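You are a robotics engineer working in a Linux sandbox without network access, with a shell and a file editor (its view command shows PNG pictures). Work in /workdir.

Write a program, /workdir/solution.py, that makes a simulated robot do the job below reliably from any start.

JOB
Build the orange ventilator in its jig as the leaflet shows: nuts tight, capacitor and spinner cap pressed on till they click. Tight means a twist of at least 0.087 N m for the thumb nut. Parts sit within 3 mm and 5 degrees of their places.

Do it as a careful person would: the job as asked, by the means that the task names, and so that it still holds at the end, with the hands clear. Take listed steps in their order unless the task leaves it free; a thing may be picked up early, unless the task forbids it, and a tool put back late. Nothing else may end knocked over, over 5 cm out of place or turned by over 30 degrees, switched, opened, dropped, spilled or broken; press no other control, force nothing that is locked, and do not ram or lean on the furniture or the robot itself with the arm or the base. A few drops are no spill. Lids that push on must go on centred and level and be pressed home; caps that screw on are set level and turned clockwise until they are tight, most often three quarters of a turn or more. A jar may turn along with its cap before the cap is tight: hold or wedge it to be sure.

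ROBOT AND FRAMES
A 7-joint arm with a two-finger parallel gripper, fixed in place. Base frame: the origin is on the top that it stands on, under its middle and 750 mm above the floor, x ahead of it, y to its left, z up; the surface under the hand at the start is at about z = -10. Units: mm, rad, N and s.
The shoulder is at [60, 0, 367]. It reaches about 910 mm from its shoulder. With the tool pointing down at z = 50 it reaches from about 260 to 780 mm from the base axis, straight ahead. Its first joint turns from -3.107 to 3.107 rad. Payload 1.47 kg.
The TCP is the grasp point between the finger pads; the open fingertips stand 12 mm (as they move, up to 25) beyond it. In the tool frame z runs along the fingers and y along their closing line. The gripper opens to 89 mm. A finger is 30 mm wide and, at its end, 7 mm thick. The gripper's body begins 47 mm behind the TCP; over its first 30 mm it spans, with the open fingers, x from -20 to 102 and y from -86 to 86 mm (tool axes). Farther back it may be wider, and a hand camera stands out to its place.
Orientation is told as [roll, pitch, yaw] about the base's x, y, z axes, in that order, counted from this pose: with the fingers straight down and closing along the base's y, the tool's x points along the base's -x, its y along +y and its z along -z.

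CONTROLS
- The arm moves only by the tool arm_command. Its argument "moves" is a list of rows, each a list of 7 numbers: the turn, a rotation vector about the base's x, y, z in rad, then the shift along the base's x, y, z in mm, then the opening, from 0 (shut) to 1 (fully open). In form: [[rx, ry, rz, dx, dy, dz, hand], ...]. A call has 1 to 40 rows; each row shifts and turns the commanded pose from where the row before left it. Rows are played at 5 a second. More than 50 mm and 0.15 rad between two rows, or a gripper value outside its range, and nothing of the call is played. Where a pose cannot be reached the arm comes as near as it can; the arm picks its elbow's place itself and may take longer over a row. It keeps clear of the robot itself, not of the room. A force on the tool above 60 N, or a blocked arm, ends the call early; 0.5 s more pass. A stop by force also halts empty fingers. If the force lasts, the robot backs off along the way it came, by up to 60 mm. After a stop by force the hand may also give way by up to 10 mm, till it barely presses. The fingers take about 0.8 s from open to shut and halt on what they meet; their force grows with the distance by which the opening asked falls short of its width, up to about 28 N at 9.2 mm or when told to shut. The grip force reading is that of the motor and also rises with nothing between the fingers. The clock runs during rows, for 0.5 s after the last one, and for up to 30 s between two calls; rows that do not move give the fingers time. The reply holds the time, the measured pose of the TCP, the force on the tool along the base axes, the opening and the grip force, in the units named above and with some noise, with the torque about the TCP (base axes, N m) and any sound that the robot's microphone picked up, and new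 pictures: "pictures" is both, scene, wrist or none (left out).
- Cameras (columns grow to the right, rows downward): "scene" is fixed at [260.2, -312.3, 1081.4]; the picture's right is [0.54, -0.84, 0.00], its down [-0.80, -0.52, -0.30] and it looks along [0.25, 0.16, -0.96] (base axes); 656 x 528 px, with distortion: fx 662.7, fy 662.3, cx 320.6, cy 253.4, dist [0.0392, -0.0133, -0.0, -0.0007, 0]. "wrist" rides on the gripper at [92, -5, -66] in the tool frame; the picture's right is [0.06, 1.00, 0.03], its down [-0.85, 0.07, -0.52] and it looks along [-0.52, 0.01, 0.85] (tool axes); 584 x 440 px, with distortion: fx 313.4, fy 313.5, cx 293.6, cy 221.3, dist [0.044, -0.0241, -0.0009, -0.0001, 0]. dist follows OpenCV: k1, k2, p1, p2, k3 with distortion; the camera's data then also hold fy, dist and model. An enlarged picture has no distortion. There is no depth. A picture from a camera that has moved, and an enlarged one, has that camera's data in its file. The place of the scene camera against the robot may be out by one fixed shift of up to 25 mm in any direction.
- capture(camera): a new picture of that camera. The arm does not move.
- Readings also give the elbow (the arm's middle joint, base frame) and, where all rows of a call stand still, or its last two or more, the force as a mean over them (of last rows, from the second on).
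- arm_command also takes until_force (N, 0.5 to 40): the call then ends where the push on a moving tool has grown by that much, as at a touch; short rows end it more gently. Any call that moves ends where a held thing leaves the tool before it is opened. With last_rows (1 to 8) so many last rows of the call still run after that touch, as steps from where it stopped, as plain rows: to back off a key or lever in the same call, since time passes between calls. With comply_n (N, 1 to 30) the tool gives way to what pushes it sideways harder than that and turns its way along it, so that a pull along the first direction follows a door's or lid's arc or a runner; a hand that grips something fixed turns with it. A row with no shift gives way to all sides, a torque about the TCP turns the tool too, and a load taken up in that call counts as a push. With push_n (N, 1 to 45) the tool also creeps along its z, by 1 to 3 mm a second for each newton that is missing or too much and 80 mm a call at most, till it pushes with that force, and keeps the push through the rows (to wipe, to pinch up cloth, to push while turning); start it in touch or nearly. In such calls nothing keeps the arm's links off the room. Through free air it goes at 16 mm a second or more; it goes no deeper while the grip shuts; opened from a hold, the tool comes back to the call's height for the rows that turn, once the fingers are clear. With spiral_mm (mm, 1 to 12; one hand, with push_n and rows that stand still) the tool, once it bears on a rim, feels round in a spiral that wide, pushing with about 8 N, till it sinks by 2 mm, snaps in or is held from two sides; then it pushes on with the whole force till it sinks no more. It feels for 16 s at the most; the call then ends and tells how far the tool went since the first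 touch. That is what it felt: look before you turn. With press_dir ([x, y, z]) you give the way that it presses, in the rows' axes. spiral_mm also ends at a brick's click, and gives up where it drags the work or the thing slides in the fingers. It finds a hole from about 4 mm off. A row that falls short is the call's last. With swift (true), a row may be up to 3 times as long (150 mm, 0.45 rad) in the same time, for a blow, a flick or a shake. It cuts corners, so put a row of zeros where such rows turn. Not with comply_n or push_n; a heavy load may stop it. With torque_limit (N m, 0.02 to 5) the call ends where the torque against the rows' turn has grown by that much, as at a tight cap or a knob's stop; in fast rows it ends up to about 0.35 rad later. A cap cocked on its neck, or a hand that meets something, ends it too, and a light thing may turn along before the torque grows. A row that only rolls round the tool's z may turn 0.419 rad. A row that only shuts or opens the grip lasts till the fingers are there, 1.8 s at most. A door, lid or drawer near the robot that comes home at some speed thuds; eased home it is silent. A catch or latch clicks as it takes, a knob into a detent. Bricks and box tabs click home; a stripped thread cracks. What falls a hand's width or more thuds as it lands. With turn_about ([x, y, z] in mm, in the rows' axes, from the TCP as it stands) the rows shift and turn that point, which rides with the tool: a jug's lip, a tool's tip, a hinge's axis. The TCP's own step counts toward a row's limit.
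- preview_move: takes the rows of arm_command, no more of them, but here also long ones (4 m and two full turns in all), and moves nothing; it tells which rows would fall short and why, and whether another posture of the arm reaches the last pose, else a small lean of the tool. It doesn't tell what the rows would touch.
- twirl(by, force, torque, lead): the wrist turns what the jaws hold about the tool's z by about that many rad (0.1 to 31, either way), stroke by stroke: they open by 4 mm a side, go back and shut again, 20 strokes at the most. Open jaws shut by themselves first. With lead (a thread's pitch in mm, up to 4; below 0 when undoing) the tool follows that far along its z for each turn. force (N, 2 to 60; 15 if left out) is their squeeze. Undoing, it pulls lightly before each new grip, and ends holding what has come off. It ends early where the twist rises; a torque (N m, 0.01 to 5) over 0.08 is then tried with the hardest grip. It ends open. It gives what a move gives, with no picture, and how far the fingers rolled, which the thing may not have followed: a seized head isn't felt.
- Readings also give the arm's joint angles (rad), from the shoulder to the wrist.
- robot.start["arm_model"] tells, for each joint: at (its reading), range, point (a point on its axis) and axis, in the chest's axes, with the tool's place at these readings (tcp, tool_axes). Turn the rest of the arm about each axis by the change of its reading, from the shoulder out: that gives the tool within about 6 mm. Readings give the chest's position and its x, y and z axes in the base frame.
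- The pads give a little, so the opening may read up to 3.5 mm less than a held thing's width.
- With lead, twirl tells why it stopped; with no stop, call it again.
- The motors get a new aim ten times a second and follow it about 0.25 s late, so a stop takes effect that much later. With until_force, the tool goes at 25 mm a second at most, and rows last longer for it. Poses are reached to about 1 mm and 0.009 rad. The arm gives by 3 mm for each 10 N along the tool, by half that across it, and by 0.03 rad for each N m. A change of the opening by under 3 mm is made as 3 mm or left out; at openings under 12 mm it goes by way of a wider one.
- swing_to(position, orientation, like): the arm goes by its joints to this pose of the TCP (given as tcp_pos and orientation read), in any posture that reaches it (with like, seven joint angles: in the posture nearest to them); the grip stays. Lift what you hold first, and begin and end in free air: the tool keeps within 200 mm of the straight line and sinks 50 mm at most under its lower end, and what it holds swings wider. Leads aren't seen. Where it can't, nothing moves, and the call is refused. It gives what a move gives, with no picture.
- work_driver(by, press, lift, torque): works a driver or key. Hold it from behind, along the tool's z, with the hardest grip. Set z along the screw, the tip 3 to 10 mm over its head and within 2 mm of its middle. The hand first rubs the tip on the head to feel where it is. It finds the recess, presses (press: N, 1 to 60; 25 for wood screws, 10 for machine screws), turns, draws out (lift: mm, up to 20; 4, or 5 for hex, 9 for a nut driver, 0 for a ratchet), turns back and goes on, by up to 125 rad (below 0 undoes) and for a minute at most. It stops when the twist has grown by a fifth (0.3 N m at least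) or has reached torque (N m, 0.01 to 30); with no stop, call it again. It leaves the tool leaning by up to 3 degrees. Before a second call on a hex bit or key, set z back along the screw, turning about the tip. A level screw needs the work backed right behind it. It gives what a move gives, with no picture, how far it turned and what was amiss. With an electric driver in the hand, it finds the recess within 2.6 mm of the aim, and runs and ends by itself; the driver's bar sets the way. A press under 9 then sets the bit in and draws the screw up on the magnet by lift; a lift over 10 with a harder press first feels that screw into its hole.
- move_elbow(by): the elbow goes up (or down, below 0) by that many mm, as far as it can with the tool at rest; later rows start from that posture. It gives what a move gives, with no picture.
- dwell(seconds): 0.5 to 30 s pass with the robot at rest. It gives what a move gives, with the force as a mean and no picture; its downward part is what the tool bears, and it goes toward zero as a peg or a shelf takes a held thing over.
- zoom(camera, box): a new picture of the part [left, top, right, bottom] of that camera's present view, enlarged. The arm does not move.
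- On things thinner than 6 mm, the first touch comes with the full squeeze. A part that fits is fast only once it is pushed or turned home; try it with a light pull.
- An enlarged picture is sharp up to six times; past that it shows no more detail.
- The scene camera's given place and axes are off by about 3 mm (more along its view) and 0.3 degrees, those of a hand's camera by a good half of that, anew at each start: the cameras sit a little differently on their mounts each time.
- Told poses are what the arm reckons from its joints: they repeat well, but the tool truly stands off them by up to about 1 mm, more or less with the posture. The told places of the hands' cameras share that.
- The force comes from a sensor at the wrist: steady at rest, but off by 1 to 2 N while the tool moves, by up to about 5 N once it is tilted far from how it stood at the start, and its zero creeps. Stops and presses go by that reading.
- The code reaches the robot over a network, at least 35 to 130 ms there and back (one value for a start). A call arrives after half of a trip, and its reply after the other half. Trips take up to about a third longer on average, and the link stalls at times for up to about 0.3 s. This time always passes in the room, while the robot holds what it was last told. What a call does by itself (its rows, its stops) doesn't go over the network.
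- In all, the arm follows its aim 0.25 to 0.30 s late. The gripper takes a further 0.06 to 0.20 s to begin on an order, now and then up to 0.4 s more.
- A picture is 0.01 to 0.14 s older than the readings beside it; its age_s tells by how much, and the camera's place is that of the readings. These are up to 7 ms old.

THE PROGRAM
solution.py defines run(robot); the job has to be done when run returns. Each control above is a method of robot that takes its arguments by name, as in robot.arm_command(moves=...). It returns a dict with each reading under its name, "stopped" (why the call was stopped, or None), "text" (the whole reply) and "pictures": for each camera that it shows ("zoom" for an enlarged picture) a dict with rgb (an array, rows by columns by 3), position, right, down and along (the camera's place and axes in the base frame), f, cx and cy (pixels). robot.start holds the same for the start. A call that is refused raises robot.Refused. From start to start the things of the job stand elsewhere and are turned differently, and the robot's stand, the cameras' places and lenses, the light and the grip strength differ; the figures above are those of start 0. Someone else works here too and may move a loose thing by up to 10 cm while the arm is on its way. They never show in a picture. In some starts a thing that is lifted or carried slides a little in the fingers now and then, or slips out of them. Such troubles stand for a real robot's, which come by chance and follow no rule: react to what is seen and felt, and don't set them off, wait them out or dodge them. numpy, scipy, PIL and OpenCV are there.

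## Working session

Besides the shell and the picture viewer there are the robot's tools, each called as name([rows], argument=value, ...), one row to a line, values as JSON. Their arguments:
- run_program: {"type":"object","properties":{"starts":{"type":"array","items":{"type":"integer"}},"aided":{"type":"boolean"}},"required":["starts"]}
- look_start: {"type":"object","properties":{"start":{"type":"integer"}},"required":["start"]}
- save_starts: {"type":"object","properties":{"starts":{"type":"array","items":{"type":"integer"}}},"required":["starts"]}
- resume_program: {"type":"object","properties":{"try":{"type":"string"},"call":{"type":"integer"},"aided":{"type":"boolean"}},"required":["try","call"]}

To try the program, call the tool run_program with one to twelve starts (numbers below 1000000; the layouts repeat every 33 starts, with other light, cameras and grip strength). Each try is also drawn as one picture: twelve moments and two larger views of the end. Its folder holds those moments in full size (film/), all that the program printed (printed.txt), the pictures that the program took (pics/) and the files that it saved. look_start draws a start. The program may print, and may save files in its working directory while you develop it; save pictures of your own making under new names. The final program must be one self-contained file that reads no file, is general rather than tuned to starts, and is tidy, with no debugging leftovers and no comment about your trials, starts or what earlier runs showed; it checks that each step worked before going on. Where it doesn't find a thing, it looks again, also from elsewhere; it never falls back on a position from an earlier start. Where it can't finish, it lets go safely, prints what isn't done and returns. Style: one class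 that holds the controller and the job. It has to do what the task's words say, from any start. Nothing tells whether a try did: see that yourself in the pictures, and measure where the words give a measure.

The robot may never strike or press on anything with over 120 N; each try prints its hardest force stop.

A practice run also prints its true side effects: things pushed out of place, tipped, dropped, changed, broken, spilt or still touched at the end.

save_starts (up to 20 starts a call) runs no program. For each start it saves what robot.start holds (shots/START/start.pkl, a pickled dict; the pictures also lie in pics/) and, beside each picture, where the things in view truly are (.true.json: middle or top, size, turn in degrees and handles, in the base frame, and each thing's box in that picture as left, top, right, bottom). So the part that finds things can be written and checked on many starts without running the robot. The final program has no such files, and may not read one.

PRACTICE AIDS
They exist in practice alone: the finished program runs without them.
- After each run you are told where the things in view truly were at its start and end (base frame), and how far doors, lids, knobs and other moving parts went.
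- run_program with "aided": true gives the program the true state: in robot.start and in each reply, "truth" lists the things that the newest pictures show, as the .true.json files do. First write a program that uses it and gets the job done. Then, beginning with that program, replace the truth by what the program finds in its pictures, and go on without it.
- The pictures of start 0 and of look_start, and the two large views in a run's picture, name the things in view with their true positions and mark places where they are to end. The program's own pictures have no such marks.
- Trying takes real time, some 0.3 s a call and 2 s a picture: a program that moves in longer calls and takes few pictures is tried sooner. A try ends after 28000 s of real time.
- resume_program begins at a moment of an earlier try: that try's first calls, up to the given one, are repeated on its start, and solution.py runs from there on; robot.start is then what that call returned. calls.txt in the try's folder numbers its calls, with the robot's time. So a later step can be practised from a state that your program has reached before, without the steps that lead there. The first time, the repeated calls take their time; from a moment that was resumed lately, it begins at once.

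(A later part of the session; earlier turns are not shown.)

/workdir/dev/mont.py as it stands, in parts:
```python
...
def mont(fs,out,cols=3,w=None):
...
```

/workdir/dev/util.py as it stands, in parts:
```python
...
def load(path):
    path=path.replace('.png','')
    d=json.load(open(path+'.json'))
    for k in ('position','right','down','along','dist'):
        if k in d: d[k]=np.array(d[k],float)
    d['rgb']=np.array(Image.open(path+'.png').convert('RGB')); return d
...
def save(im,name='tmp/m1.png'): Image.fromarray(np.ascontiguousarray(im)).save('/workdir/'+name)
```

```bash
cd /workdir && cat src/c_fit.py src/d_find.py
```

```text
# ---------------------------------------------------------------- outlines
# An outline is a function of the eye's place in a part's own frame. It gives the
# edges seen from there, a row for each point: its place and the edge's direction.

def circle(radius, z, count=48, centre=(0.0, 0.0)):
    angles = (np.arange(count) + 0.5) * 2 * np.pi / count
    return np.hstack([point(centre, z) + radius * heading(angles), heading(angles + np.pi / 2)])


def near_arc(eye, radius, z, count=48, sign=1):
    edge = circle(radius, z, count)
    return edge[sign * (edge[:, :2] @ eye[:2] - radius ** 2) > 0]


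def line(start, end, count):
    start, end = np.array(start, float), np.array(end, float)
    share = (np.arange(count)[:, None] + 0.5) / count
    return np.hstack([start + share * (end - start), np.tile(unit(end - start), (count, 1))])


def flanks(eye, radius, low, high, count, centre=(0.0, 0.0)):
    """The two contour lines of an upright cylinder."""
    offset = eye[:2] - centre
    spread = np.arccos(min(1.0, radius / max(np.hypot(*offset), 1e-6)))
    feet = [point(centre, 0) + radius * heading(bearing(offset) + s * spread) for s in (-1, 1)]
    return np.vstack([line(foot + low * UP, foot + high * UP, count) for foot in feet])


def dome(eye, radius, top, count, centre=(0.0, 0.0)):
    """The upper contour of a ball."""
    middle = point(centre, top - radius)
    across = unit(np.cross(UP, eye - middle))
    over = np.cross(unit(eye - middle), across)
    angles = np.linspace(0.3, np.pi - 0.3, count)[:, None]
    return np.hstack([middle + radius * (np.cos(angles) * across + np.sin(angles) * over),
                      np.cos(angles) * over - np.sin(angles) * across])


def stud_places():
    """The studs in the jig's frame, whose x points at the capacitor's pocket."""
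    return STUD_CIRCLE * heading(np.pi / 4 + np.arange(4) * np.pi / 2)


def stud_edges(eye, centre, length, count):
    return np.vstack([flanks(eye, STUD_RADIUS, STUD_TOP - length, STUD_TOP - 3, count, centre),
                      dome(eye, STUD_RADIUS, STUD_TOP, count // 2, centre)])


def seat_outline(eye):
    return np.vstack([circle(14.28, 26.2, 72), circle(5.5, 20.4, 36)])


def jig_outline(eye):
    return np.vstack([seat_outline(eye)] + [stud_edges(eye, stud[:2], 45, 16) for stud in stud_places()])


# ---------------------------------------------------------------- fitting outlines to pictures

def make_pose(place, yaw=0.0, scale=1.0):
    return SimpleNamespace(place=np.array(place, float), axes=turn(UP * yaw), scale=scale, match=0.0)


def shifted(pose, step):
    """The pose after a shift step[:3], a turn step[3:6] and a growth step[6]."""
    return SimpleNamespace(place=pose.place + step[:3], axes=turn(step[3:6]) @ pose.axes,
                           scale=pose.scale + step[6], match=pose.match)


def placed(pose, local):
    return pose.place + pose.scale * np.asarray(local, float) @ pose.axes.T


def drawn(view, outline, pose):
    """The outline's points that this view shows: in the part's frame, as pixels, and their normals."""
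    edges = outline((view.eye - pose.place) @ pose.axes / pose.scale)
    pixels = project(view, placed(pose, edges[:, :3]))
    along = project(view, placed(pose, edges[:, :3] + 0.05 * edges[:, 3:])) - pixels
    normals = unit(along[:, ::-1] * [1, -1] + 1e-12)
    keep = in_frame(view, pixels, 2)
    return edges[keep, :3], pixels[keep], normals[keep]


def contrast(difference):
    """The strength of an edge; a change of hue counts for more than one of lightness."""
    return np.sqrt(np.square(difference) @ np.float32([1, 4, 4]))


def edge_offsets(view, pixels, normals, reach):
    """How far along each normal the likeliest edge lies, and whether there is one."""
    steps = np.arange(-reach - 1.5, reach + 1.51, 0.25)
    values = sample(tones(view), pixels[:, None] + steps[None, :, None] * normals[:, None])
    strength, steps = contrast(values[:, 10:] - values[:, :-10]), steps[5:-5]
    peak = (strength[:, 1:-1] >= strength[:, :-2]) & (strength[:, 1:-1] > strength[:, 2:])
    strength, steps = strength[:, 1:-1] * peak, steps[1:-1]
    best = (np.sqrt(strength) * np.exp(-0.5 * (steps / reach) ** 2)).argmax(1)
    return steps[best], strength[np.arange(len(best)), best] > 0.07


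def fit(views, outline, pose, freedom, reaches=(8, 5, 3, 2), mount=None):
    """Draws the pose onto the edges in the views.

    `freedom` holds the expected errors of the pose, a row of seven numbers (see `shifted`) for each.
    With `mount`, the expected errors of the camera's mount, a fix for these is found too.
    """
    freedom = np.atleast_2d(np.array(freedom, float))
    count = len(freedom)

    def state(x):
        fix = None if mount is None else x[count:] * mount
        return shifted(pose, x[:count] @ freedom), views if fix is None else [remount(v, fix) for v in views], fix

    def errors(x, marks):
        now, cameras, _ = state(x)
        return np.concatenate([((project(camera, placed(now, local)) - seen) * normals).sum(1)
                               for camera, (local, seen, normals) in zip(cameras, marks)])

    for view in views:
        tones(view)
    x = np.zeros(count + (0 if mount is None else 6))
    match = 0.0
    for reach in reaches:
        now, cameras, _ = state(x)
        marks, total = [], 0
        for camera in cameras:
            local, pixels, normals = drawn(camera, outline, now)
            total += len(local)
            if len(local):
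                offsets, found = edge_offsets(camera, pixels, normals, reach)
                local, pixels, normals = local[found], (pixels + offsets[:, None] * normals)[found], normals[found]
            marks.append((local, pixels, normals))
        error = errors(x, marks)
        if len(error) < 8:
            match = 0.0
            break
        slopes = np.array([errors(x + 1e-3 * e, marks) - error for e in np.eye(len(x))]).T / 1e-3
        step = np.zeros(len(x))
        for _ in range(8):
            weight = 0.3 / (1 + ((error + slopes @ step) / max(0.5, reach / 5)) ** 2)
            step = -np.linalg.solve(slopes.T * weight @ slopes + np.eye(len(x)), slopes.T * weight @ error + x)
        x = x + step
        match = float((np.abs(errors(x, marks)) < 1.2).sum() / total)
    found, _, fix = state(x)
    found.match, found.fix = match, fix
    return found


def freedom(across=0.0, up=0.0, tilt=0.0, yaw=0.0, scale=0.0):
    spread = np.array([across, across, up, tilt, tilt, yaw, scale])
    return np.diag(spread)[spread > 0]


def sweep(view, outline, pose, radius):
    """Slides the pose level, by up to `radius`, to where most of its outline lies on edges."""
    _, pixels, normals = drawn(view, outline, pose)
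    if len(pixels) < 8:
        return pose
    middle = project(view, pose.place)
    span = int(min(radius * view.focal[0] / ((pose.place - view.eye) @ view.axes[:, 2]), 260)) + 2
    smooth = cv2.GaussianBlur(tones(view), (0, 0), 1.5)
    by_y, by_x = np.gradient(smooth, axis=(0, 1))
    sectors = np.round(np.arctan2(normals[:, 1], normals[:, 0]) / np.pi * 8).astype(int) % 8
    score = np.zeros((2 * span + 1, 2 * span + 1), np.float32)
    for sector in set(sectors):
        c, s = heading(sector * np.pi / 8)[:2].astype(np.float32)
        clear = np.maximum(contrast(c * by_x + s * by_y) - contrast(c * by_y - s * by_x), 0)
        edge = np.pad(clear / (clear + 0.02), span)
        for u, v in np.round(pixels[sectors == sector]).astype(int):
            score += edge[v:v + 2 * span + 1, u:u + 2 * span + 1]
    v, u = np.unravel_index(score.argmax(), score.shape)
    level = placed(pose, outline((view.eye - pose.place) @ pose.axes / pose.scale)[:, :3].mean(0))
    middle = project(view, level)
    return shifted(pose, np.r_[on_level(view, middle + [u - span, v - span], level[2]) - level, 0, 0, 0, 0])


# ---------------------------------------------------------------- finding things

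def jig_sightings(view, level):
    """Places where a red bowl stands on a warm-coloured plate, the likeliest first."""
    step = 2.0
    grid = level_grid([400, -100, level], 700, step)
    pixels = project(view, grid)
    tone, seen = sample(tones(view), pixels), in_frame(view, pixels)
    red, warm = np.clip((tone[..., 1] - 0.3) / 0.25, 0, 1) * seen, (tone[..., 1] > 0.05) * seen

    def band(image, inner, outer):
        return (disc_mean(image, outer / step) * outer ** 2
                - disc_mean(image, inner / step) * inner ** 2) / (outer ** 2 - inner ** 2)

    bowl = band(red, 17, 46)
    score = (bowl - 0.5 * disc_mean(red, 11 / step) + 0.5 * band(warm, 48, 60) - 0.5 * band(warm, 95, 130)
             - 0.5 * band(red, 50, 58)) * (bowl > 0.5)
    found = []
    while score.max() > 0.2 and len(found) < 3:
        place = grid[np.unravel_index(score.argmax(), score.shape)]
        found.append(place)
        score[np.linalg.norm(grid - place, axis=-1) < 70] = 0
    return found


def pocket_bearing(view, centre, table):
    """The way from the jig's axis to the dark walls of the capacitor's pocket, and how dark they are."""
    corners = [point((POCKET_OUT + a * 10, b * 18.8), POCKET_TOP - 2) for a, b in ((-1, -1), (1, -1), (1, 1), (-1, 1))]
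    walls = np.vstack([line(a, b, 12)[:, :3] for a, b in zip(corners, corners[1:] + corners[:1])])
    floor = point((POCKET_OUT, 0), POCKET_FLOOR) + (walls - walls.mean(0)) * 0.5
    angles = np.radians(np.arange(0.0, 360.0, 1.0))
    poses = [make_pose(point(centre, table), angle) for angle in angles]
    wall_tone, floor_tone = (sample(tones(view), project(view, np.array([placed(p, part) for p in poses])))
                             for part in (walls, floor))
    score = np.minimum(floor_tone[..., 1], 0.8).mean(1) + (floor_tone - wall_tone)[..., :2].sum(-1).mean(1)
    return angles[score.argmax()], float(score.max())
```

```bash
cd /workdir && cat src/e_arm.py dev/t_collect.py dev/mont.py dev/util.py
```

```text
class Trouble(Exception):
    """A step went wrong."""


class Assembler:
    """Drives the robot through the job."""

    def __init__(self, robot):
        self.robot = robot
        self.model = robot.start["arm_model"]
        self.note(robot.start)
        self.aim, self.aim_axes = self.tcp, self.axes
        self.opening = self.gap
        self.lens = make_view(robot.start["pictures"]["wrist"])
        self.lens_place = (self.lens.eye - self.tcp) @ self.axes
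        self.lens_axes = self.axes.T @ self.lens.axes
        self.mount_fix = np.zeros(6)
        self.table, self.scale = -6.0, 1.0
        self.jig = None

    # ------------------------------------------------------------ the arm

    def note(self, reply):
        self.reply = reply
        self.tcp = np.array(reply["tcp_pos"], float)
        self.axes = Rotation.from_euler("xyz", reply["orientation"]).as_matrix() @ TOOL_DOWN
        self.joints = np.array(reply["joint angles"], float)
        self.force = np.array(reply["wrist_force"], float)
        self.gap = float(reply["finger_gap"])
        return reply

    def forward(self, joints):
        """The tool's place and axes at these joint angles, and each joint's axis and a point on it."""
        turned, shift = np.eye(3), np.array(self.robot.start["chest position"], float)
        lines, points = [], []
        for axis, pivot, angle in zip(unit(np.array(self.model["axis"])), np.array(self.model["point"]),
                                      joints - self.model["at"]):
            lines.append(turned @ axis)
            points.append(turned @ pivot + shift)
            own = cv2.Rodrigues(axis * angle)[0]
            shift, turned = shift + turned @ (pivot - own @ pivot), turned @ own
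        return (turned @ self.model["tcp"] + shift, turned @ np.array(self.model["tool_axes"]).T,
                np.array(lines), np.array(points))

    def posture(self, place, axes):
        """Joint angles for this pose with the elbow straight up; None where they come near a limit."""
        azimuth = bearing(place[:2] - SHOULDER)
        joints = np.array([azimuth, 0.4, 0.0, 1.9, 0.0, 0.9, wrap(azimuth - side_of(axes))])
        free = [0, 1, 3, 4, 5, 6]
        for _ in range(40):
            at, now, lines, points = self.forward(joints)
            error = np.r_[(place - at) / 300, cv2.Rodrigues(axes @ now.T)[0].ravel()]
            if np.linalg.norm(error) < 5e-4:
                joints[6] = wrap(joints[6])
                low, high = np.array(self.model["range"]).T
                roomy = (joints > low + 0.1).all() and (joints < high - 0.1).all() and 0.62 < joints[3] < 2.85
                return joints if roomy else None
            slopes = np.vstack([np.cross(lines, at - points).T / 300, lines.T])[:, free]
            step = slopes.T @ np.linalg.solve(slopes @ slopes.T + 1e-3 * np.eye(6), error)
            joints[free] += step * min(1.0, 0.4 / np.abs(step).max())
        return None

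    def play(self, rows, **options):
        for first in range(0, len(rows), 40):
            self.note(self.robot.arm_command(moves=np.array(rows[first:first + 40], float).tolist(), **options))
            if self.reply["stopped"]:
                break
        return self.reply["stopped"]

    def rows_to(self, place, axes, step=45.0):
        shift, twist = place - self.aim, turn_vector(axes @ self.aim_axes.T)
        count = int(max(1, np.ceil(np.linalg.norm(shift) / step), np.ceil(np.linalg.norm(twist) / 0.14)))
        self.aim, self.aim_axes = np.array(place, float), axes
        return [[*twist / count, *shift / count, self.opening / FULL_GAP]] * count

    def still(self, count):
        return [[0, 0, 0, 0, 0, 0, self.opening / FULL_GAP]] * count

    def move(self, place=None, axes=None, step=45.0, rest=1, **options):
        """A straight move; tells why it was stopped, if it was."""
        start = self.aim
        place = self.aim if place is None else np.array(place, float)
        rows = self.rows_to(place, self.aim_axes if axes is None else axes, step)
        stopped = self.play(rows + self.still(0 if options else rest), **options)
        if stopped and np.linalg.norm(place - start) > 0:
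            way = unit(place - start)
            self.aim = start + way * ((self.tcp - start) @ way)
        return stopped

    def way_to(self, place, axes, height):
        """Poses from here to there: up, across at this height while the wrist turns, and down."""
        start, end = point(self.aim, max(self.aim[2], height)), point(place, max(place[2], height))
        first, last = side_of(self.aim_axes), side_of(axes)
        from_azimuth, to_azimuth = bearing(start[:2] - SHOULDER), bearing(end[:2] - SHOULDER)
        first = from_azimuth - self.joints[6] + wrap(first - from_azimuth + self.joints[6])
        last = to_azimuth + wrap(last - to_azimuth)
        leans = [turn_vector(tool_axes(side).T @ a) for side, a in ((first, self.aim_axes), (last, axes))]
        nearest = min(300.0, apart(start, SHOULDER), apart(end, SHOULDER))
        poses = [(self.aim + (start - self.aim) * share, self.aim_axes)
                 for share in np.linspace(0, 1, int(np.ceil((start[2] - self.aim[2]) / 45)) + 1)[1:]]
        count = int(np.ceil(max(np.linalg.norm(end - start) / 42, abs(last - first) / 0.14,
                                np.linalg.norm(leans[1] - leans[0]) / 0.1, 1)))
        for share in np.arange(1, count + 1) / count:
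            at = start + (end - start) * share
            out = at[:2] - SHOULDER
            at[:2] = SHOULDER + unit(out) * max(np.linalg.norm(out), nearest)
            poses.append((at, tool_axes(first + (last - first) * share) @ turn(leans[0] + (leans[1] - leans[0]) * share)))
        return poses + [(end + (place - end) * share, axes)
                        for share in np.linspace(0, 1, int(np.ceil((end[2] - place[2]) / 45)) + 1)[1:]]

    def travel(self, place, axes):
        """Goes to a pose over the top of all that stands in the way."""
        place = np.array(place, float)
        poses = self.safe_way(place, axes)
        stopped = self.play([row for at, turned in poses for row in self.rows_to(at, turned, 49.0)] + self.still(1))
        if not stopped and abs(self.joints[2] * np.sin(self.joints[1])) > 0.15:
            self.note(self.robot.move_elbow(by=150))
        if stopped or np.linalg.norm(self.tcp - place) > 6 or np.linalg.norm(turn_vector(self.axes @ axes.T)) > 0.05:
            self.aim, self.aim_axes = self.tcp, self.axes
            raise Trouble("the arm did not get where it was sent")

    def safe_way(self, place, axes):
        return self.way_to(place, axes, self.table + 260)

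    # ------------------------------------------------------------ the cameras

    def picture(self, camera="wrist"):
        view = make_view(self.robot.capture(camera=camera)["pictures"][camera])
        return remount(view, self.mount_fix) if camera == "wrist" else view

    def wrist_view(self):
        """The wrist camera where it is now, without a new picture."""
        view = SimpleNamespace(**vars(self.lens))
        view.eye, view.axes = self.tcp + self.axes @ self.lens_place, self.axes @ self.lens_axes
        return remount(view, self.mount_fix)

    def close_up(self, points, margin):
        """An enlarged wrist picture that takes in these points and a margin about them."""
        view, points = self.wrist_view(), np.atleast_2d(points)
        pixels = project(view, points)
        pad = margin * view.focal[0] / max(((points - view.eye) @ view.axes[:, 2]).min(), 50.0)
        size = np.array(view.rgb.shape[1::-1])
        low, high = np.clip(pixels.min(0) - pad, 0, size - 20), np.clip(pixels.max(0) + pad, 20, size)
        box = [int(v) for v in (*low, *np.maximum(high, low + 20))]
        return remount(make_view(self.robot.zoom(camera="wrist", box=box)["pictures"]["zoom"]), self.mount_fix)

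    def look_down(self, target, height, side):
        """Takes the wrist camera over the target, looking straight down, as near to `side` as can be reached."""
        for pull in (0, 60, 120, 200):
            eye = point(target[:2] - pull * unit(target[:2] - SHOULDER), self.table + height)
            for offset in sorted(np.arange(-3.0, 3.1, 0.25), key=abs):
                down = -heading(side + offset)
                axes = np.array([np.cross(down, -UP), down, -UP]).T @ self.lens_axes.T
                place = eye - axes @ self.lens_place
                if self.posture(place, axes) is not None:
                    return self.travel(place, axes)
        raise Trouble("no view from above can be reached")

    def look_at(self, target, distance, side):
        """Puts the target in the middle of the wrist camera's picture, with the fingers down."""
        axes = tool_axes(side)
        self.travel(target - axes @ (self.lens_axes[:, 2] * distance + self.lens_place), axes)

    # ------------------------------------------------------------ the jig

    def sight_jig(self, guess):
        """Looks down on a place; the jig's pose and the picture of it if it is there."""
        self.look_down(guess, 330, bearing(guess[:2] - SHOULDER) + 1.6)
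        for place in jig_sightings(self.picture(), self.table + 34)[:2]:
            view = self.close_up(place, 80)
            for centre in jig_sightings(view, self.table + 34)[:1]:
                seat = sweep(view, seat_outline, make_pose(point(centre, self.table)), 10)
                seat = fit([view], seat_outline, seat, freedom(across=2, up=3, scale=0.03), (5, 3, 2))
                pose = make_pose(seat.place, pocket_bearing(view, seat.place, self.table)[0])
                pose = fit([view], jig_outline, pose, freedom(across=2, up=5, yaw=0.03, scale=0.03), (12, 9, 6, 4, 3, 2))
                if pose.match > 0.55:
                    return pose, view
        return None, None

    def find_jig(self):
        """Finds the jig, and from views all round it the kit's scale, the table and the camera's true mount."""
        guesses = jig_sightings(make_view(self.robot.start["pictures"]["scene"]), 25)[:2]
        guesses += [point(SHOULDER, 0) + 470 * heading(azimuth) for azimuth in (-0.2, 0.5, -0.9, 0.15, -0.55, -1.3)]
        for guess in guesses:
            pose, top = self.sight_jig(guess)
            if pose is not None:
                break
        else:
            raise Trouble("the jig was not found")
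        azimuth, views = bearing(pose.place[:2] - SHOULDER), [top]
        for side, distance, aside in ((2.5, 230, 0), (1.1, 300, 60), (-1.1, 300, -60), (-2.5, 230, 0)):
            self.look_at(pose.place + 60 * UP + aside * heading(azimuth + side + np.pi / 2), distance, azimuth + side)
            views.append(self.close_up(np.vstack([placed(pose, stud_places() + STUD_TOP * UP), pose.place + 20 * UP]), 14))
        self.jig = fit(views, jig_outline, pose, freedom(across=3, up=5, yaw=0.03, scale=0.03),
                       (18, 14, 10, 7, 5, 4, 3, 2, 2), mount=np.array([2, 2, 2, 0.003, 0.003, 0.003]))
        self.mount_fix, self.table, self.scale = self.jig.fix, self.jig.place[2], self.jig.scale
        return views


import pickle,traceback
def run(robot):
    a=Assembler(robot); D={}
    try:
        collect(a,robot,D)
    except Exception as e:
        print(traceback.format_exc()[-600:], a.reply['text'][-400:])
    finally:
        for k,v in D.items():
            for w in (v if isinstance(v,list) else [v]):
                if hasattr(w,'tones'): w.tones=None
        pickle.dump(D,open('data.pkl','wb'))
def collect(a,robot,D):
    D['truth']=T=robot.start['truth']
    D['cal']=a.find_jig(); D['jig']=j=a.jig; yaw=bearing(j.axes[:,0])
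    print(j.place.round(1),round(j.scale,3),round(j.match,2),j.fix[:3].round(2),(j.fix[3:]*1e3).round(1),'true z',T[0]['foot_top_z'][0])
    sv=D['survey']=[]
    for u in (-280,0,330):
        t=j.place+heading(yaw)*90+heading(yaw+np.pi/2)*u
        a.look_down(t,480,bearing(t[:2]-SHOULDER)+2); sv.append(a.picture())
    P=np.array([t['centre'] for t in T])
    for v in np.arange(150,300,20):
        t=j.place+heading(yaw)*v
        if np.linalg.norm(P-t,axis=1).min()>65 and apart(t,SHOULDER)>300: break
    else: t=None
    if t is not None:
        a.opening=20; a.travel(t+45*UP,tool_axes(bearing(t[:2]-SHOULDER)))
        a.move(t+15*UP,step=1.5,until_force=2.5); print('touch',a.tcp[2]-tip_reach(a.gap),a.force)
    a.opening=89
    if abs(robot.start['tcp_pos'][0]-438.4)<1:
        for n,i in (('thumb nut',0),('bronze bush',0),('nylon spacer',0),('black grommet',2),('cap',0),('run capacitor',0),('fan impeller',0)):
            c=np.array([t for t in T if t['name']==n][i]['centre']) if n!='cap' else np.array([519,-297,7.])
            D[n]=[]
            for s,lean,d in ((-2.2,-.4,170),(0,.45,165),(2.2,0,160)):
                if n=='fan impeller': s,lean,d=s*.2+2,lean*.5-.2,190
                ax=tool_axes(bearing(c[:2]-SHOULDER)+s,lean)
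                a.travel(c-ax@(a.lens_axes[:,2]*d+a.lens_place),ax); D[n].append(a.close_up(c,25 if n in('cap','run capacitor','fan impeller') else 17))
import sys,glob
from PIL import Image, ImageDraw
def mont(fs,out,cols=3,w=None):
    ims=[Image.open(f).convert('RGB') for f in fs]
    if w: ims=[im.resize((w,int(im.height*w/im.width)),Image.LANCZOS) for im in ims]
    cw=max(i.width for i in ims); ch=max(i.height for i in ims)
    W=Image.new('RGB',(cw*min(cols,len(ims)),ch*((len(ims)+cols-1)//cols)))
    for i,(im,f) in enumerate(zip(ims,fs)):
        ImageDraw.Draw(im).text((3,3),f.split('/')[-1][:-4],fill=(255,255,0))
        W.paste(im,((i%cols)*cw,(i//cols)*ch))
    W.save(out)
if __name__=='__main__':
    mont(sys.argv[3:],'tmp/m1.png',int(sys.argv[1]),int(sys.argv[2]) or None)
import json,numpy as np,cv2,glob,sys
from PIL import Image
sys.path.insert(0,'/workdir/dev')
from base import proj,ray,onz
def load(path):
    path=path.replace('.png','')
    d=json.load(open(path+'.json'))
    for k in ('position','right','down','along','dist'):
        if k in d: d[k]=np.array(d[k],float)
    d['rgb']=np.array(Image.open(path+'.png').convert('RGB')); return d
def tri(obs):
    A=np.zeros((3,3)); b=np.zeros(3); L=[]
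    for pic,uv in obs:
        d=ray(pic,uv); d/=np.linalg.norm(d); M=np.eye(3)-np.outer(d,d); A+=M; b+=M@pic['position']; L.append((M,pic['position']))
    P=np.linalg.solve(A,b); return P,[round(float(np.linalg.norm(M@(P-c))),2) for M,c in L]
def plane(pic,o,ex,ey,xr,yr,k):
    x=np.arange(xr[0],xr[1],1/k); y=np.arange(yr[1],yr[0],-1/k)
    P=np.asarray(o,float)+x[None,:,None]*np.asarray(ex,float)+y[:,None,None]*np.asarray(ey,float)
    uv=proj(pic,P).astype(np.float32); im=cv2.remap(pic['rgb'],uv[...,0],uv[...,1],cv2.INTER_CUBIC)
    return im
def grid(im,xr,yr,k,st=10):
    im=im.copy(); o=im.copy()
    for x in range(int(np.ceil(xr[0]/st))*st,int(xr[1]),st):
        u=int(round((x-xr[0])*k)); cv2.line(o,(u,0),(u,im.shape[0]),(255,255,255),1)
    for y in range(int(np.ceil(yr[0]/st))*st,int(yr[1]),st):
        v=int(round((yr[1]-y)*k)); cv2.line(o,(0,v),(im.shape[1],v),(255,255,255),1)
    im=cv2.addWeighted(im,.7,o,.3,0)
    for x in range(int(np.ceil(xr[0]/st))*st,int(xr[1]),st): cv2.putText(im,str(x),(int((x-xr[0])*k)+2,12),0,.35,(255,255,0),1)
    for y in range(int(np.ceil(yr[0]/st))*st,int(yr[1]),st): cv2.putText(im,str(y),(2,int((yr[1]-y)*k)-2),0,.35,(255,255,0),1)
    return im
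def save(im,name='tmp/m1.png'): Image.fromarray(np.ascontiguousarray(im)).save('/workdir/'+name)
```

```bash
cd /workdir && ls runs/008_start3 runs/008_start3/pics runs/003_start3/pics runs/004_start3/pics | head -200; cat runs/008_start3/printed.txt | head -30; python3 -c "
import json
d=json.load(open('shots/3/pics/000_scene.true.json'))
print(type(d))
for t in (d if isinstance(d,list) else d['things']): print(t)
"
```

```text
runs/003_start3/pics:
000_scene.json
000_scene.png
000_wrist.json
000_wrist.png
003_wrist.json
003_wrist.png
004_zoom.json
004_zoom.png
008_wrist.json
008_wrist.png
009_zoom.json
009_zoom.png
012_wrist.json
012_wrist.png
013_zoom.json
013_zoom.png
017_wrist.json
017_wrist.png
018_zoom.json
018_zoom.png
022_wrist.json
022_wrist.png
023_zoom.json
023_zoom.png
026_wrist.json
026_wrist.png
027_zoom.json
027_zoom.png
031_wrist.json
031_wrist.png
032_zoom.json
032_zoom.png
036_wrist.json
036_wrist.png
037_zoom.json
037_zoom.png
038_zoom.json
038_zoom.png
041_wrist.json
041_wrist.png
043_zoom.json
043_zoom.png
046_wrist.json
046_wrist.png
047_zoom.json
047_zoom.png
051_wrist.json
051_wrist.png
052_zoom.json
052_zoom.png
055_wrist.json
055_wrist.png
056_zoom.json
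056_zoom.png

runs/004_start3/pics:
000_scene.json
000_scene.png
000_wrist.json
000_wrist.png
004_wrist.json
004_wrist.png
008_wrist.json
008_wrist.png
012_wrist.json
012_wrist.png
016_wrist.json
016_wrist.png
020_wrist.json
020_wrist.png
024_wrist.json
024_wrist.png
028_wrist.json
028_wrist.png
044_zoom.json
044_zoom.png
046_zoom.json
046_zoom.png
049_zoom.json
049_zoom.png
051_zoom.json
051_zoom.png
054_zoom.json
054_zoom.png
057_zoom.json
057_zoom.png
061_zoom.json
061_zoom.png
064_zoom.json
064_zoom.png
066_zoom.json
066_zoom.png
069_zoom.json
069_zoom.png
071_zoom.json
071_zoom.png
074_zoom.json
074_zoom.png
075_zoom.json
075_zoom.png
076_zoom.json
076_zoom.png
078_zoom.json
078_zoom.png
081_zoom.json
081_zoom.png

runs/008_start3:
calls.txt
data.pkl
film
film.png
pics
printed.txt
solution.py

runs/008_start3/pics:
000_scene.json
000_scene.png
000_wrist.json
000_wrist.png
004_wrist.json
004_wrist.png
005_zoom.json
005_zoom.png
008_zoom.json
008_zoom.png
010_zoom.json
010_zoom.png
013_zoom.json
013_zoom.png
015_zoom.json
015_zoom.png
019_wrist.json
019_wrist.png
022_wrist.json
022_wrist.png
026_wrist.json
026_wrist.png
034_zoom.json
034_zoom.png
039_zoom.json
039_zoom.png
044_zoom.json
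044_zoom.png
049_zoom.json
049_zoom.png
054_zoom.json
054_zoom.png
059_zoom.json
059_zoom.png
064_zoom.json
064_zoom.png
[ 525.8 -104.8   -3.5] 1.004 0.67 [-0.37 -2.86 -0.58] [-1.5 -0.  -2.1] true z -4.0
touch -3.1715718582522534 [-0.1 -0.1  0.3]
Traceback (most recent call last):
  File "solution.py", line 561, in run
    collect(a,robot,D)
    ~~~~~~~^^^^^^^^^^^
  File "solution.py", line 593, in collect
    a.travel(c-ax@(a.lens_axes[:,2]*d+a.lens_place),ax); D[n].append(a.close_up(c,25 if n in('cap','run capacitor','fan impeller') else 17))
    ~~~~~~~~^^^^^^^^^^^^^^^^^^^^^^^^^^^^^^^^^^^^^^^^^^^
  File "solution.py", line 477, in travel
    raise Trouble("the arm did not get where it was sent")
<run_path>.Trouble: the arm did not get where it was sent
 [587.9, -347.1, 183.1]
orientation: [0.002, -0.312, 2.213]
wrist_force: [0.0, -0.1, 0.0]
ft_torque: [0.03, 0.01, 0.0]
finger_gap: 88.9
grip_force: 0.1
joint angles: [2.445, -1.063, -2.955, 0.808, -0.059, 1.576, 0.356]
elbow: [281.9, -173.1, 464.0]
out of reach, approached as far as the arm can: row 1
chest position: [0.0, -0.1, 367.0]
chest axes: [[1.0, 0.0, 0.0], [0.0, 1.0, 0.0], [0.0, 0.0, 1.0]]
<class 'dict'>
{'name': 'bronze bush', 'centre': [428.0, -226.0, 3.0], 'size': [21.0, 21.0, 13.0], 'yaw': -41.0, 'tilt': 0, 'foot_top_z': [-4.0, 10.0], 'box': [252, 332, 267, 348]}
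{'name': 'bronze bush', 'centre': [594.0, -240.0, 3.0], 'size': [21.0, 21.0, 13.0], 'yaw': 41.0, 'tilt': 0, 'foot_top_z': [-4.0, 10.0], 'box': [356, 368, 371, 385]}
{'name': 'wound stator', 'centre': [261.0, 201.0, 14.0], 'size': [86.0, 86.0, 36.0], 'yaw': 70.0, 'tilt': 0, 'foot_top_z': [-4.0, 33.0], 'box': [253, 162, 296, 195]}
{'name': 'motor rotor', 'centre': [359.0, -5.0, 56.0], 'size': [42.0, 42.0, 120.0], 'yaw': 95.0, 'tilt': 0, 'foot_top_z': [-4.0, 116.0], 'box': [265, 193, 290, 253]}
{'name': 'nylon spacer', 'centre': [571.0, -341.0, 2.0], 'size': [17.0, 17.0, 12.0], 'yaw': -157.0, 'tilt': 0, 'foot_top_z': [-4.0, 8.0], 'box': [316, 419, 329, 435]}
{'name': 'front shell', 'centre': [475.0, 61.0, 20.0], 'size': [98.0, 98.0, 47.0], 'yaw': 42.0, 'tilt': 0, 'foot_top_z': [-4.0, 43.0], 'box': [319, 212, 387, 261]}
{'name': 'black grommet', 'centre': [277.0, -147.0, 1.0], 'size': [14.0, 14.0, 10.0], 'yaw': 93.0, 'tilt': 0, 'foot_top_z': [-4.0, 6.0], 'box': [192, 281, 202, 291]}
{'name': 'black grommet', 'centre': [643.0, -243.0, 1.0], 'size': [14.0, 14.0, 10.0], 'yaw': -59.0, 'tilt': 0, 'foot_top_z': [-4.0, 6.0], 'box': [392, 383, 403, 396]}
{'name': 'black grommet', 'centre': [632.0, -325.0, 1.0], 'size': [14.0, 14.0, 10.0], 'yaw': 20.0, 'tilt': 0, 'foot_top_z': [-4.0, 6.0], 'box': [366, 426, 377, 439]}
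{'name': 'black grommet', 'centre': [519.0, -240.0, 1.0], 'size': [14.0, 14.0, 10.0], 'yaw': 29.0, 'tilt': 0, 'foot_top_z': [-4.0, 6.0], 'box': [308, 358, 318, 369]}
{'name': 'fan impeller', 'centre': [732.0, -184.0, 7.0], 'size': [167.0, 164.0, 21.0], 'yaw': -49.0, 'tilt': 0, 'foot_top_z': [-4.0, 17.0], 'box': [410, 327, 538, 422]}
{'name': 'thumb nut', 'centre': [432.0, -307.0, 3.0], 'size': [17.0, 17.0, 12.0], 'yaw': 157.0, 'tilt': 0, 'foot_top_z': [-4.0, 9.0], 'box': [231, 371, 244, 384]}
{'name': 'thumb nut', 'centre': [380.0, -162.0, 3.0], 'size': [17.0, 17.0, 12.0], 'yaw': -173.0, 'tilt': 0, 'foot_top_z': [-4.0, 9.0], 'box': [244, 299, 255, 312]}
{'name': 'thumb nut', 'centre': [224.0, -32.0, 3.0], 'size': [17.0, 17.0, 12.0], 'yaw': 177.0, 'tilt': 0, 'foot_top_z': [-4.0, 9.0], 'box': [198, 235, 208, 246]}
{'name': 'thumb nut', 'centre': [546.0, -417.0, 3.0], 'size': [17.0, 17.0, 12.0], 'yaw': -92.0, 'tilt': 0, 'foot_top_z': [-4.0, 9.0], 'box': [273, 458, 287, 475]}
{'name': 'run capacitor', 'centre': [335.0, -214.0, 5.0], 'size': [34.0, 17.0, 25.0], 'yaw': -6.0, 'tilt': 90, 'foot_top_z': [-4.0, 13.0], 'box': [194, 307, 222, 331]}
```

View /workdir/start0/pics/000_scene.png

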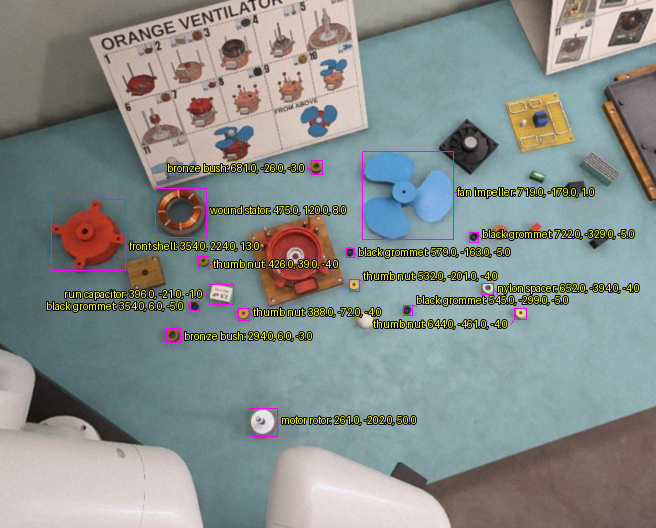

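```bash
cd /workdir && python3 - <<'E'
import pickle,sys,numpy as np
from PIL import Image
D=pickle.load(open('runs/008_start3/data.pkl','rb'))
print(D.keys())
fs=[]
for n in ('thumb nut','bronze bush','nylon spacer','black grommet'):
    for i,v in enumerate(D[n]):
        f=f'tmp/p_{n.split()[1]}{i}.png'; Image.fromarray(v.rgb).save(f); fs.append(f); print(n,v.rgb.shape,v.focal,v.eye.round(1))
sys.path.insert(0,'dev'); from mont import mont
mont(fs,'tmp/m1.png',3,330)
E
```

```text
dict_keys(['truth', 'cal', 'jig', 'survey', 'thumb nut', 'bronze bush', 'nylon spacer'])
thumb nut (443, 584, 3) [2201.6 2201.6] [ 410.3 -303.5  172.1]
thumb nut (443, 584, 3) [2130.7 2130.7] [ 530.5 -398.2   95.9]
thumb nut (443, 584, 3) [2097. 2097.] [ 442.1 -224.8  141.8]
bronze bush (443, 584, 3) [2238.8 2238.8] [ 404.9 -222.6  171.7]
bronze bush (443, 584, 3) [2094.2 2094.2] [ 538.9 -299.2   96.2]
bronze bush (443, 584, 3) [2097. 2097.] [ 428.  -142.2  141.7]
nylon spacer (443, 584, 3) [2238.8 2238.8] [ 548.1 -336.1  170.7]Traceback (most recent call last):
  File "<stdin>", line 7, in <module>
KeyError: 'black grommet'
```

View /workdir/tmp/m1.png

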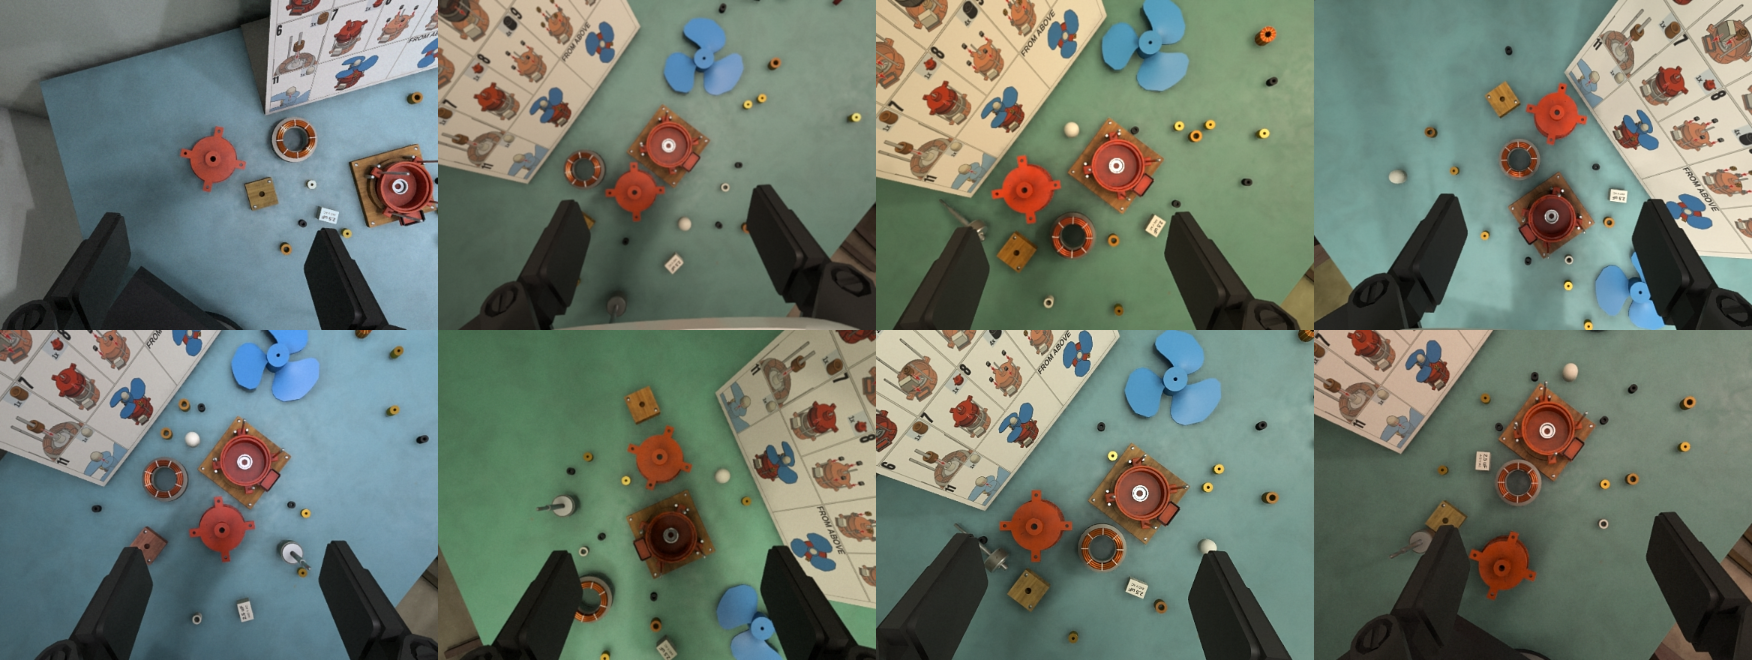

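```bash
cd /workdir && python3 dev/mont.py 4 300 tmp/p_nut?.png tmp/p_bush?.png tmp/p_spacer?.png
```

```text
(no output)
```

View /workdir/tmp/m1.png

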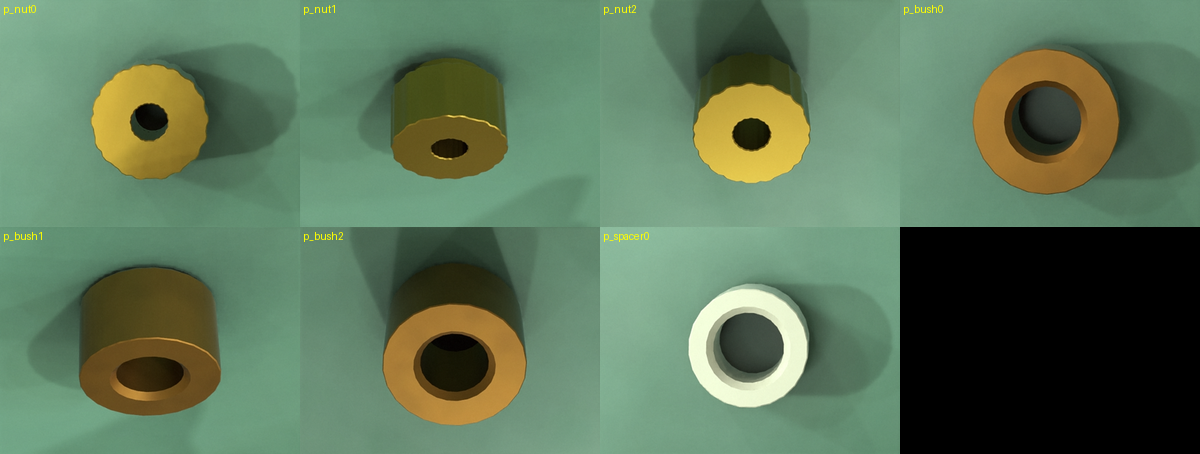

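```bash
cd /workdir && python3 dev/mont.py 4 400 runs/004_start3/pics/0{44,46,49,51,54,57,61,64,66,69,71,74,75,76,78,81}_zoom.png; python3 - <<'E'
import json,glob
for s in range(20):
    d=json.load(open(f'/workdir/shots/{s}/pics/000_scene.true.json'))['things']
    print(s,[(t['name'],t['tilt']) for t in d if t['tilt']>2 and t['name']!='run capacitor'],[t['tilt'] for t in d if t['name']=='run capacitor'],end='; ')
E
```

```text
0 [] [90]; 1 [] [90]; 2 [] [90]; 3 [] [90]; 4 [] [90]; 5 [] [90]; 6 [] [90]; 7 [] [90]; 8 [('motor rotor', 102)] [90]; 9 [] [90]; 10 [] [90]; 11 [('motor rotor', 90)] [90]; 12 [] [90]; 13 [] [90]; 14 [] [90]; 15 [] [90]; 16 [] [90]; 17 [] [90]; 18 [('motor rotor', 90)] [90]; 19 [] [90]; 
```

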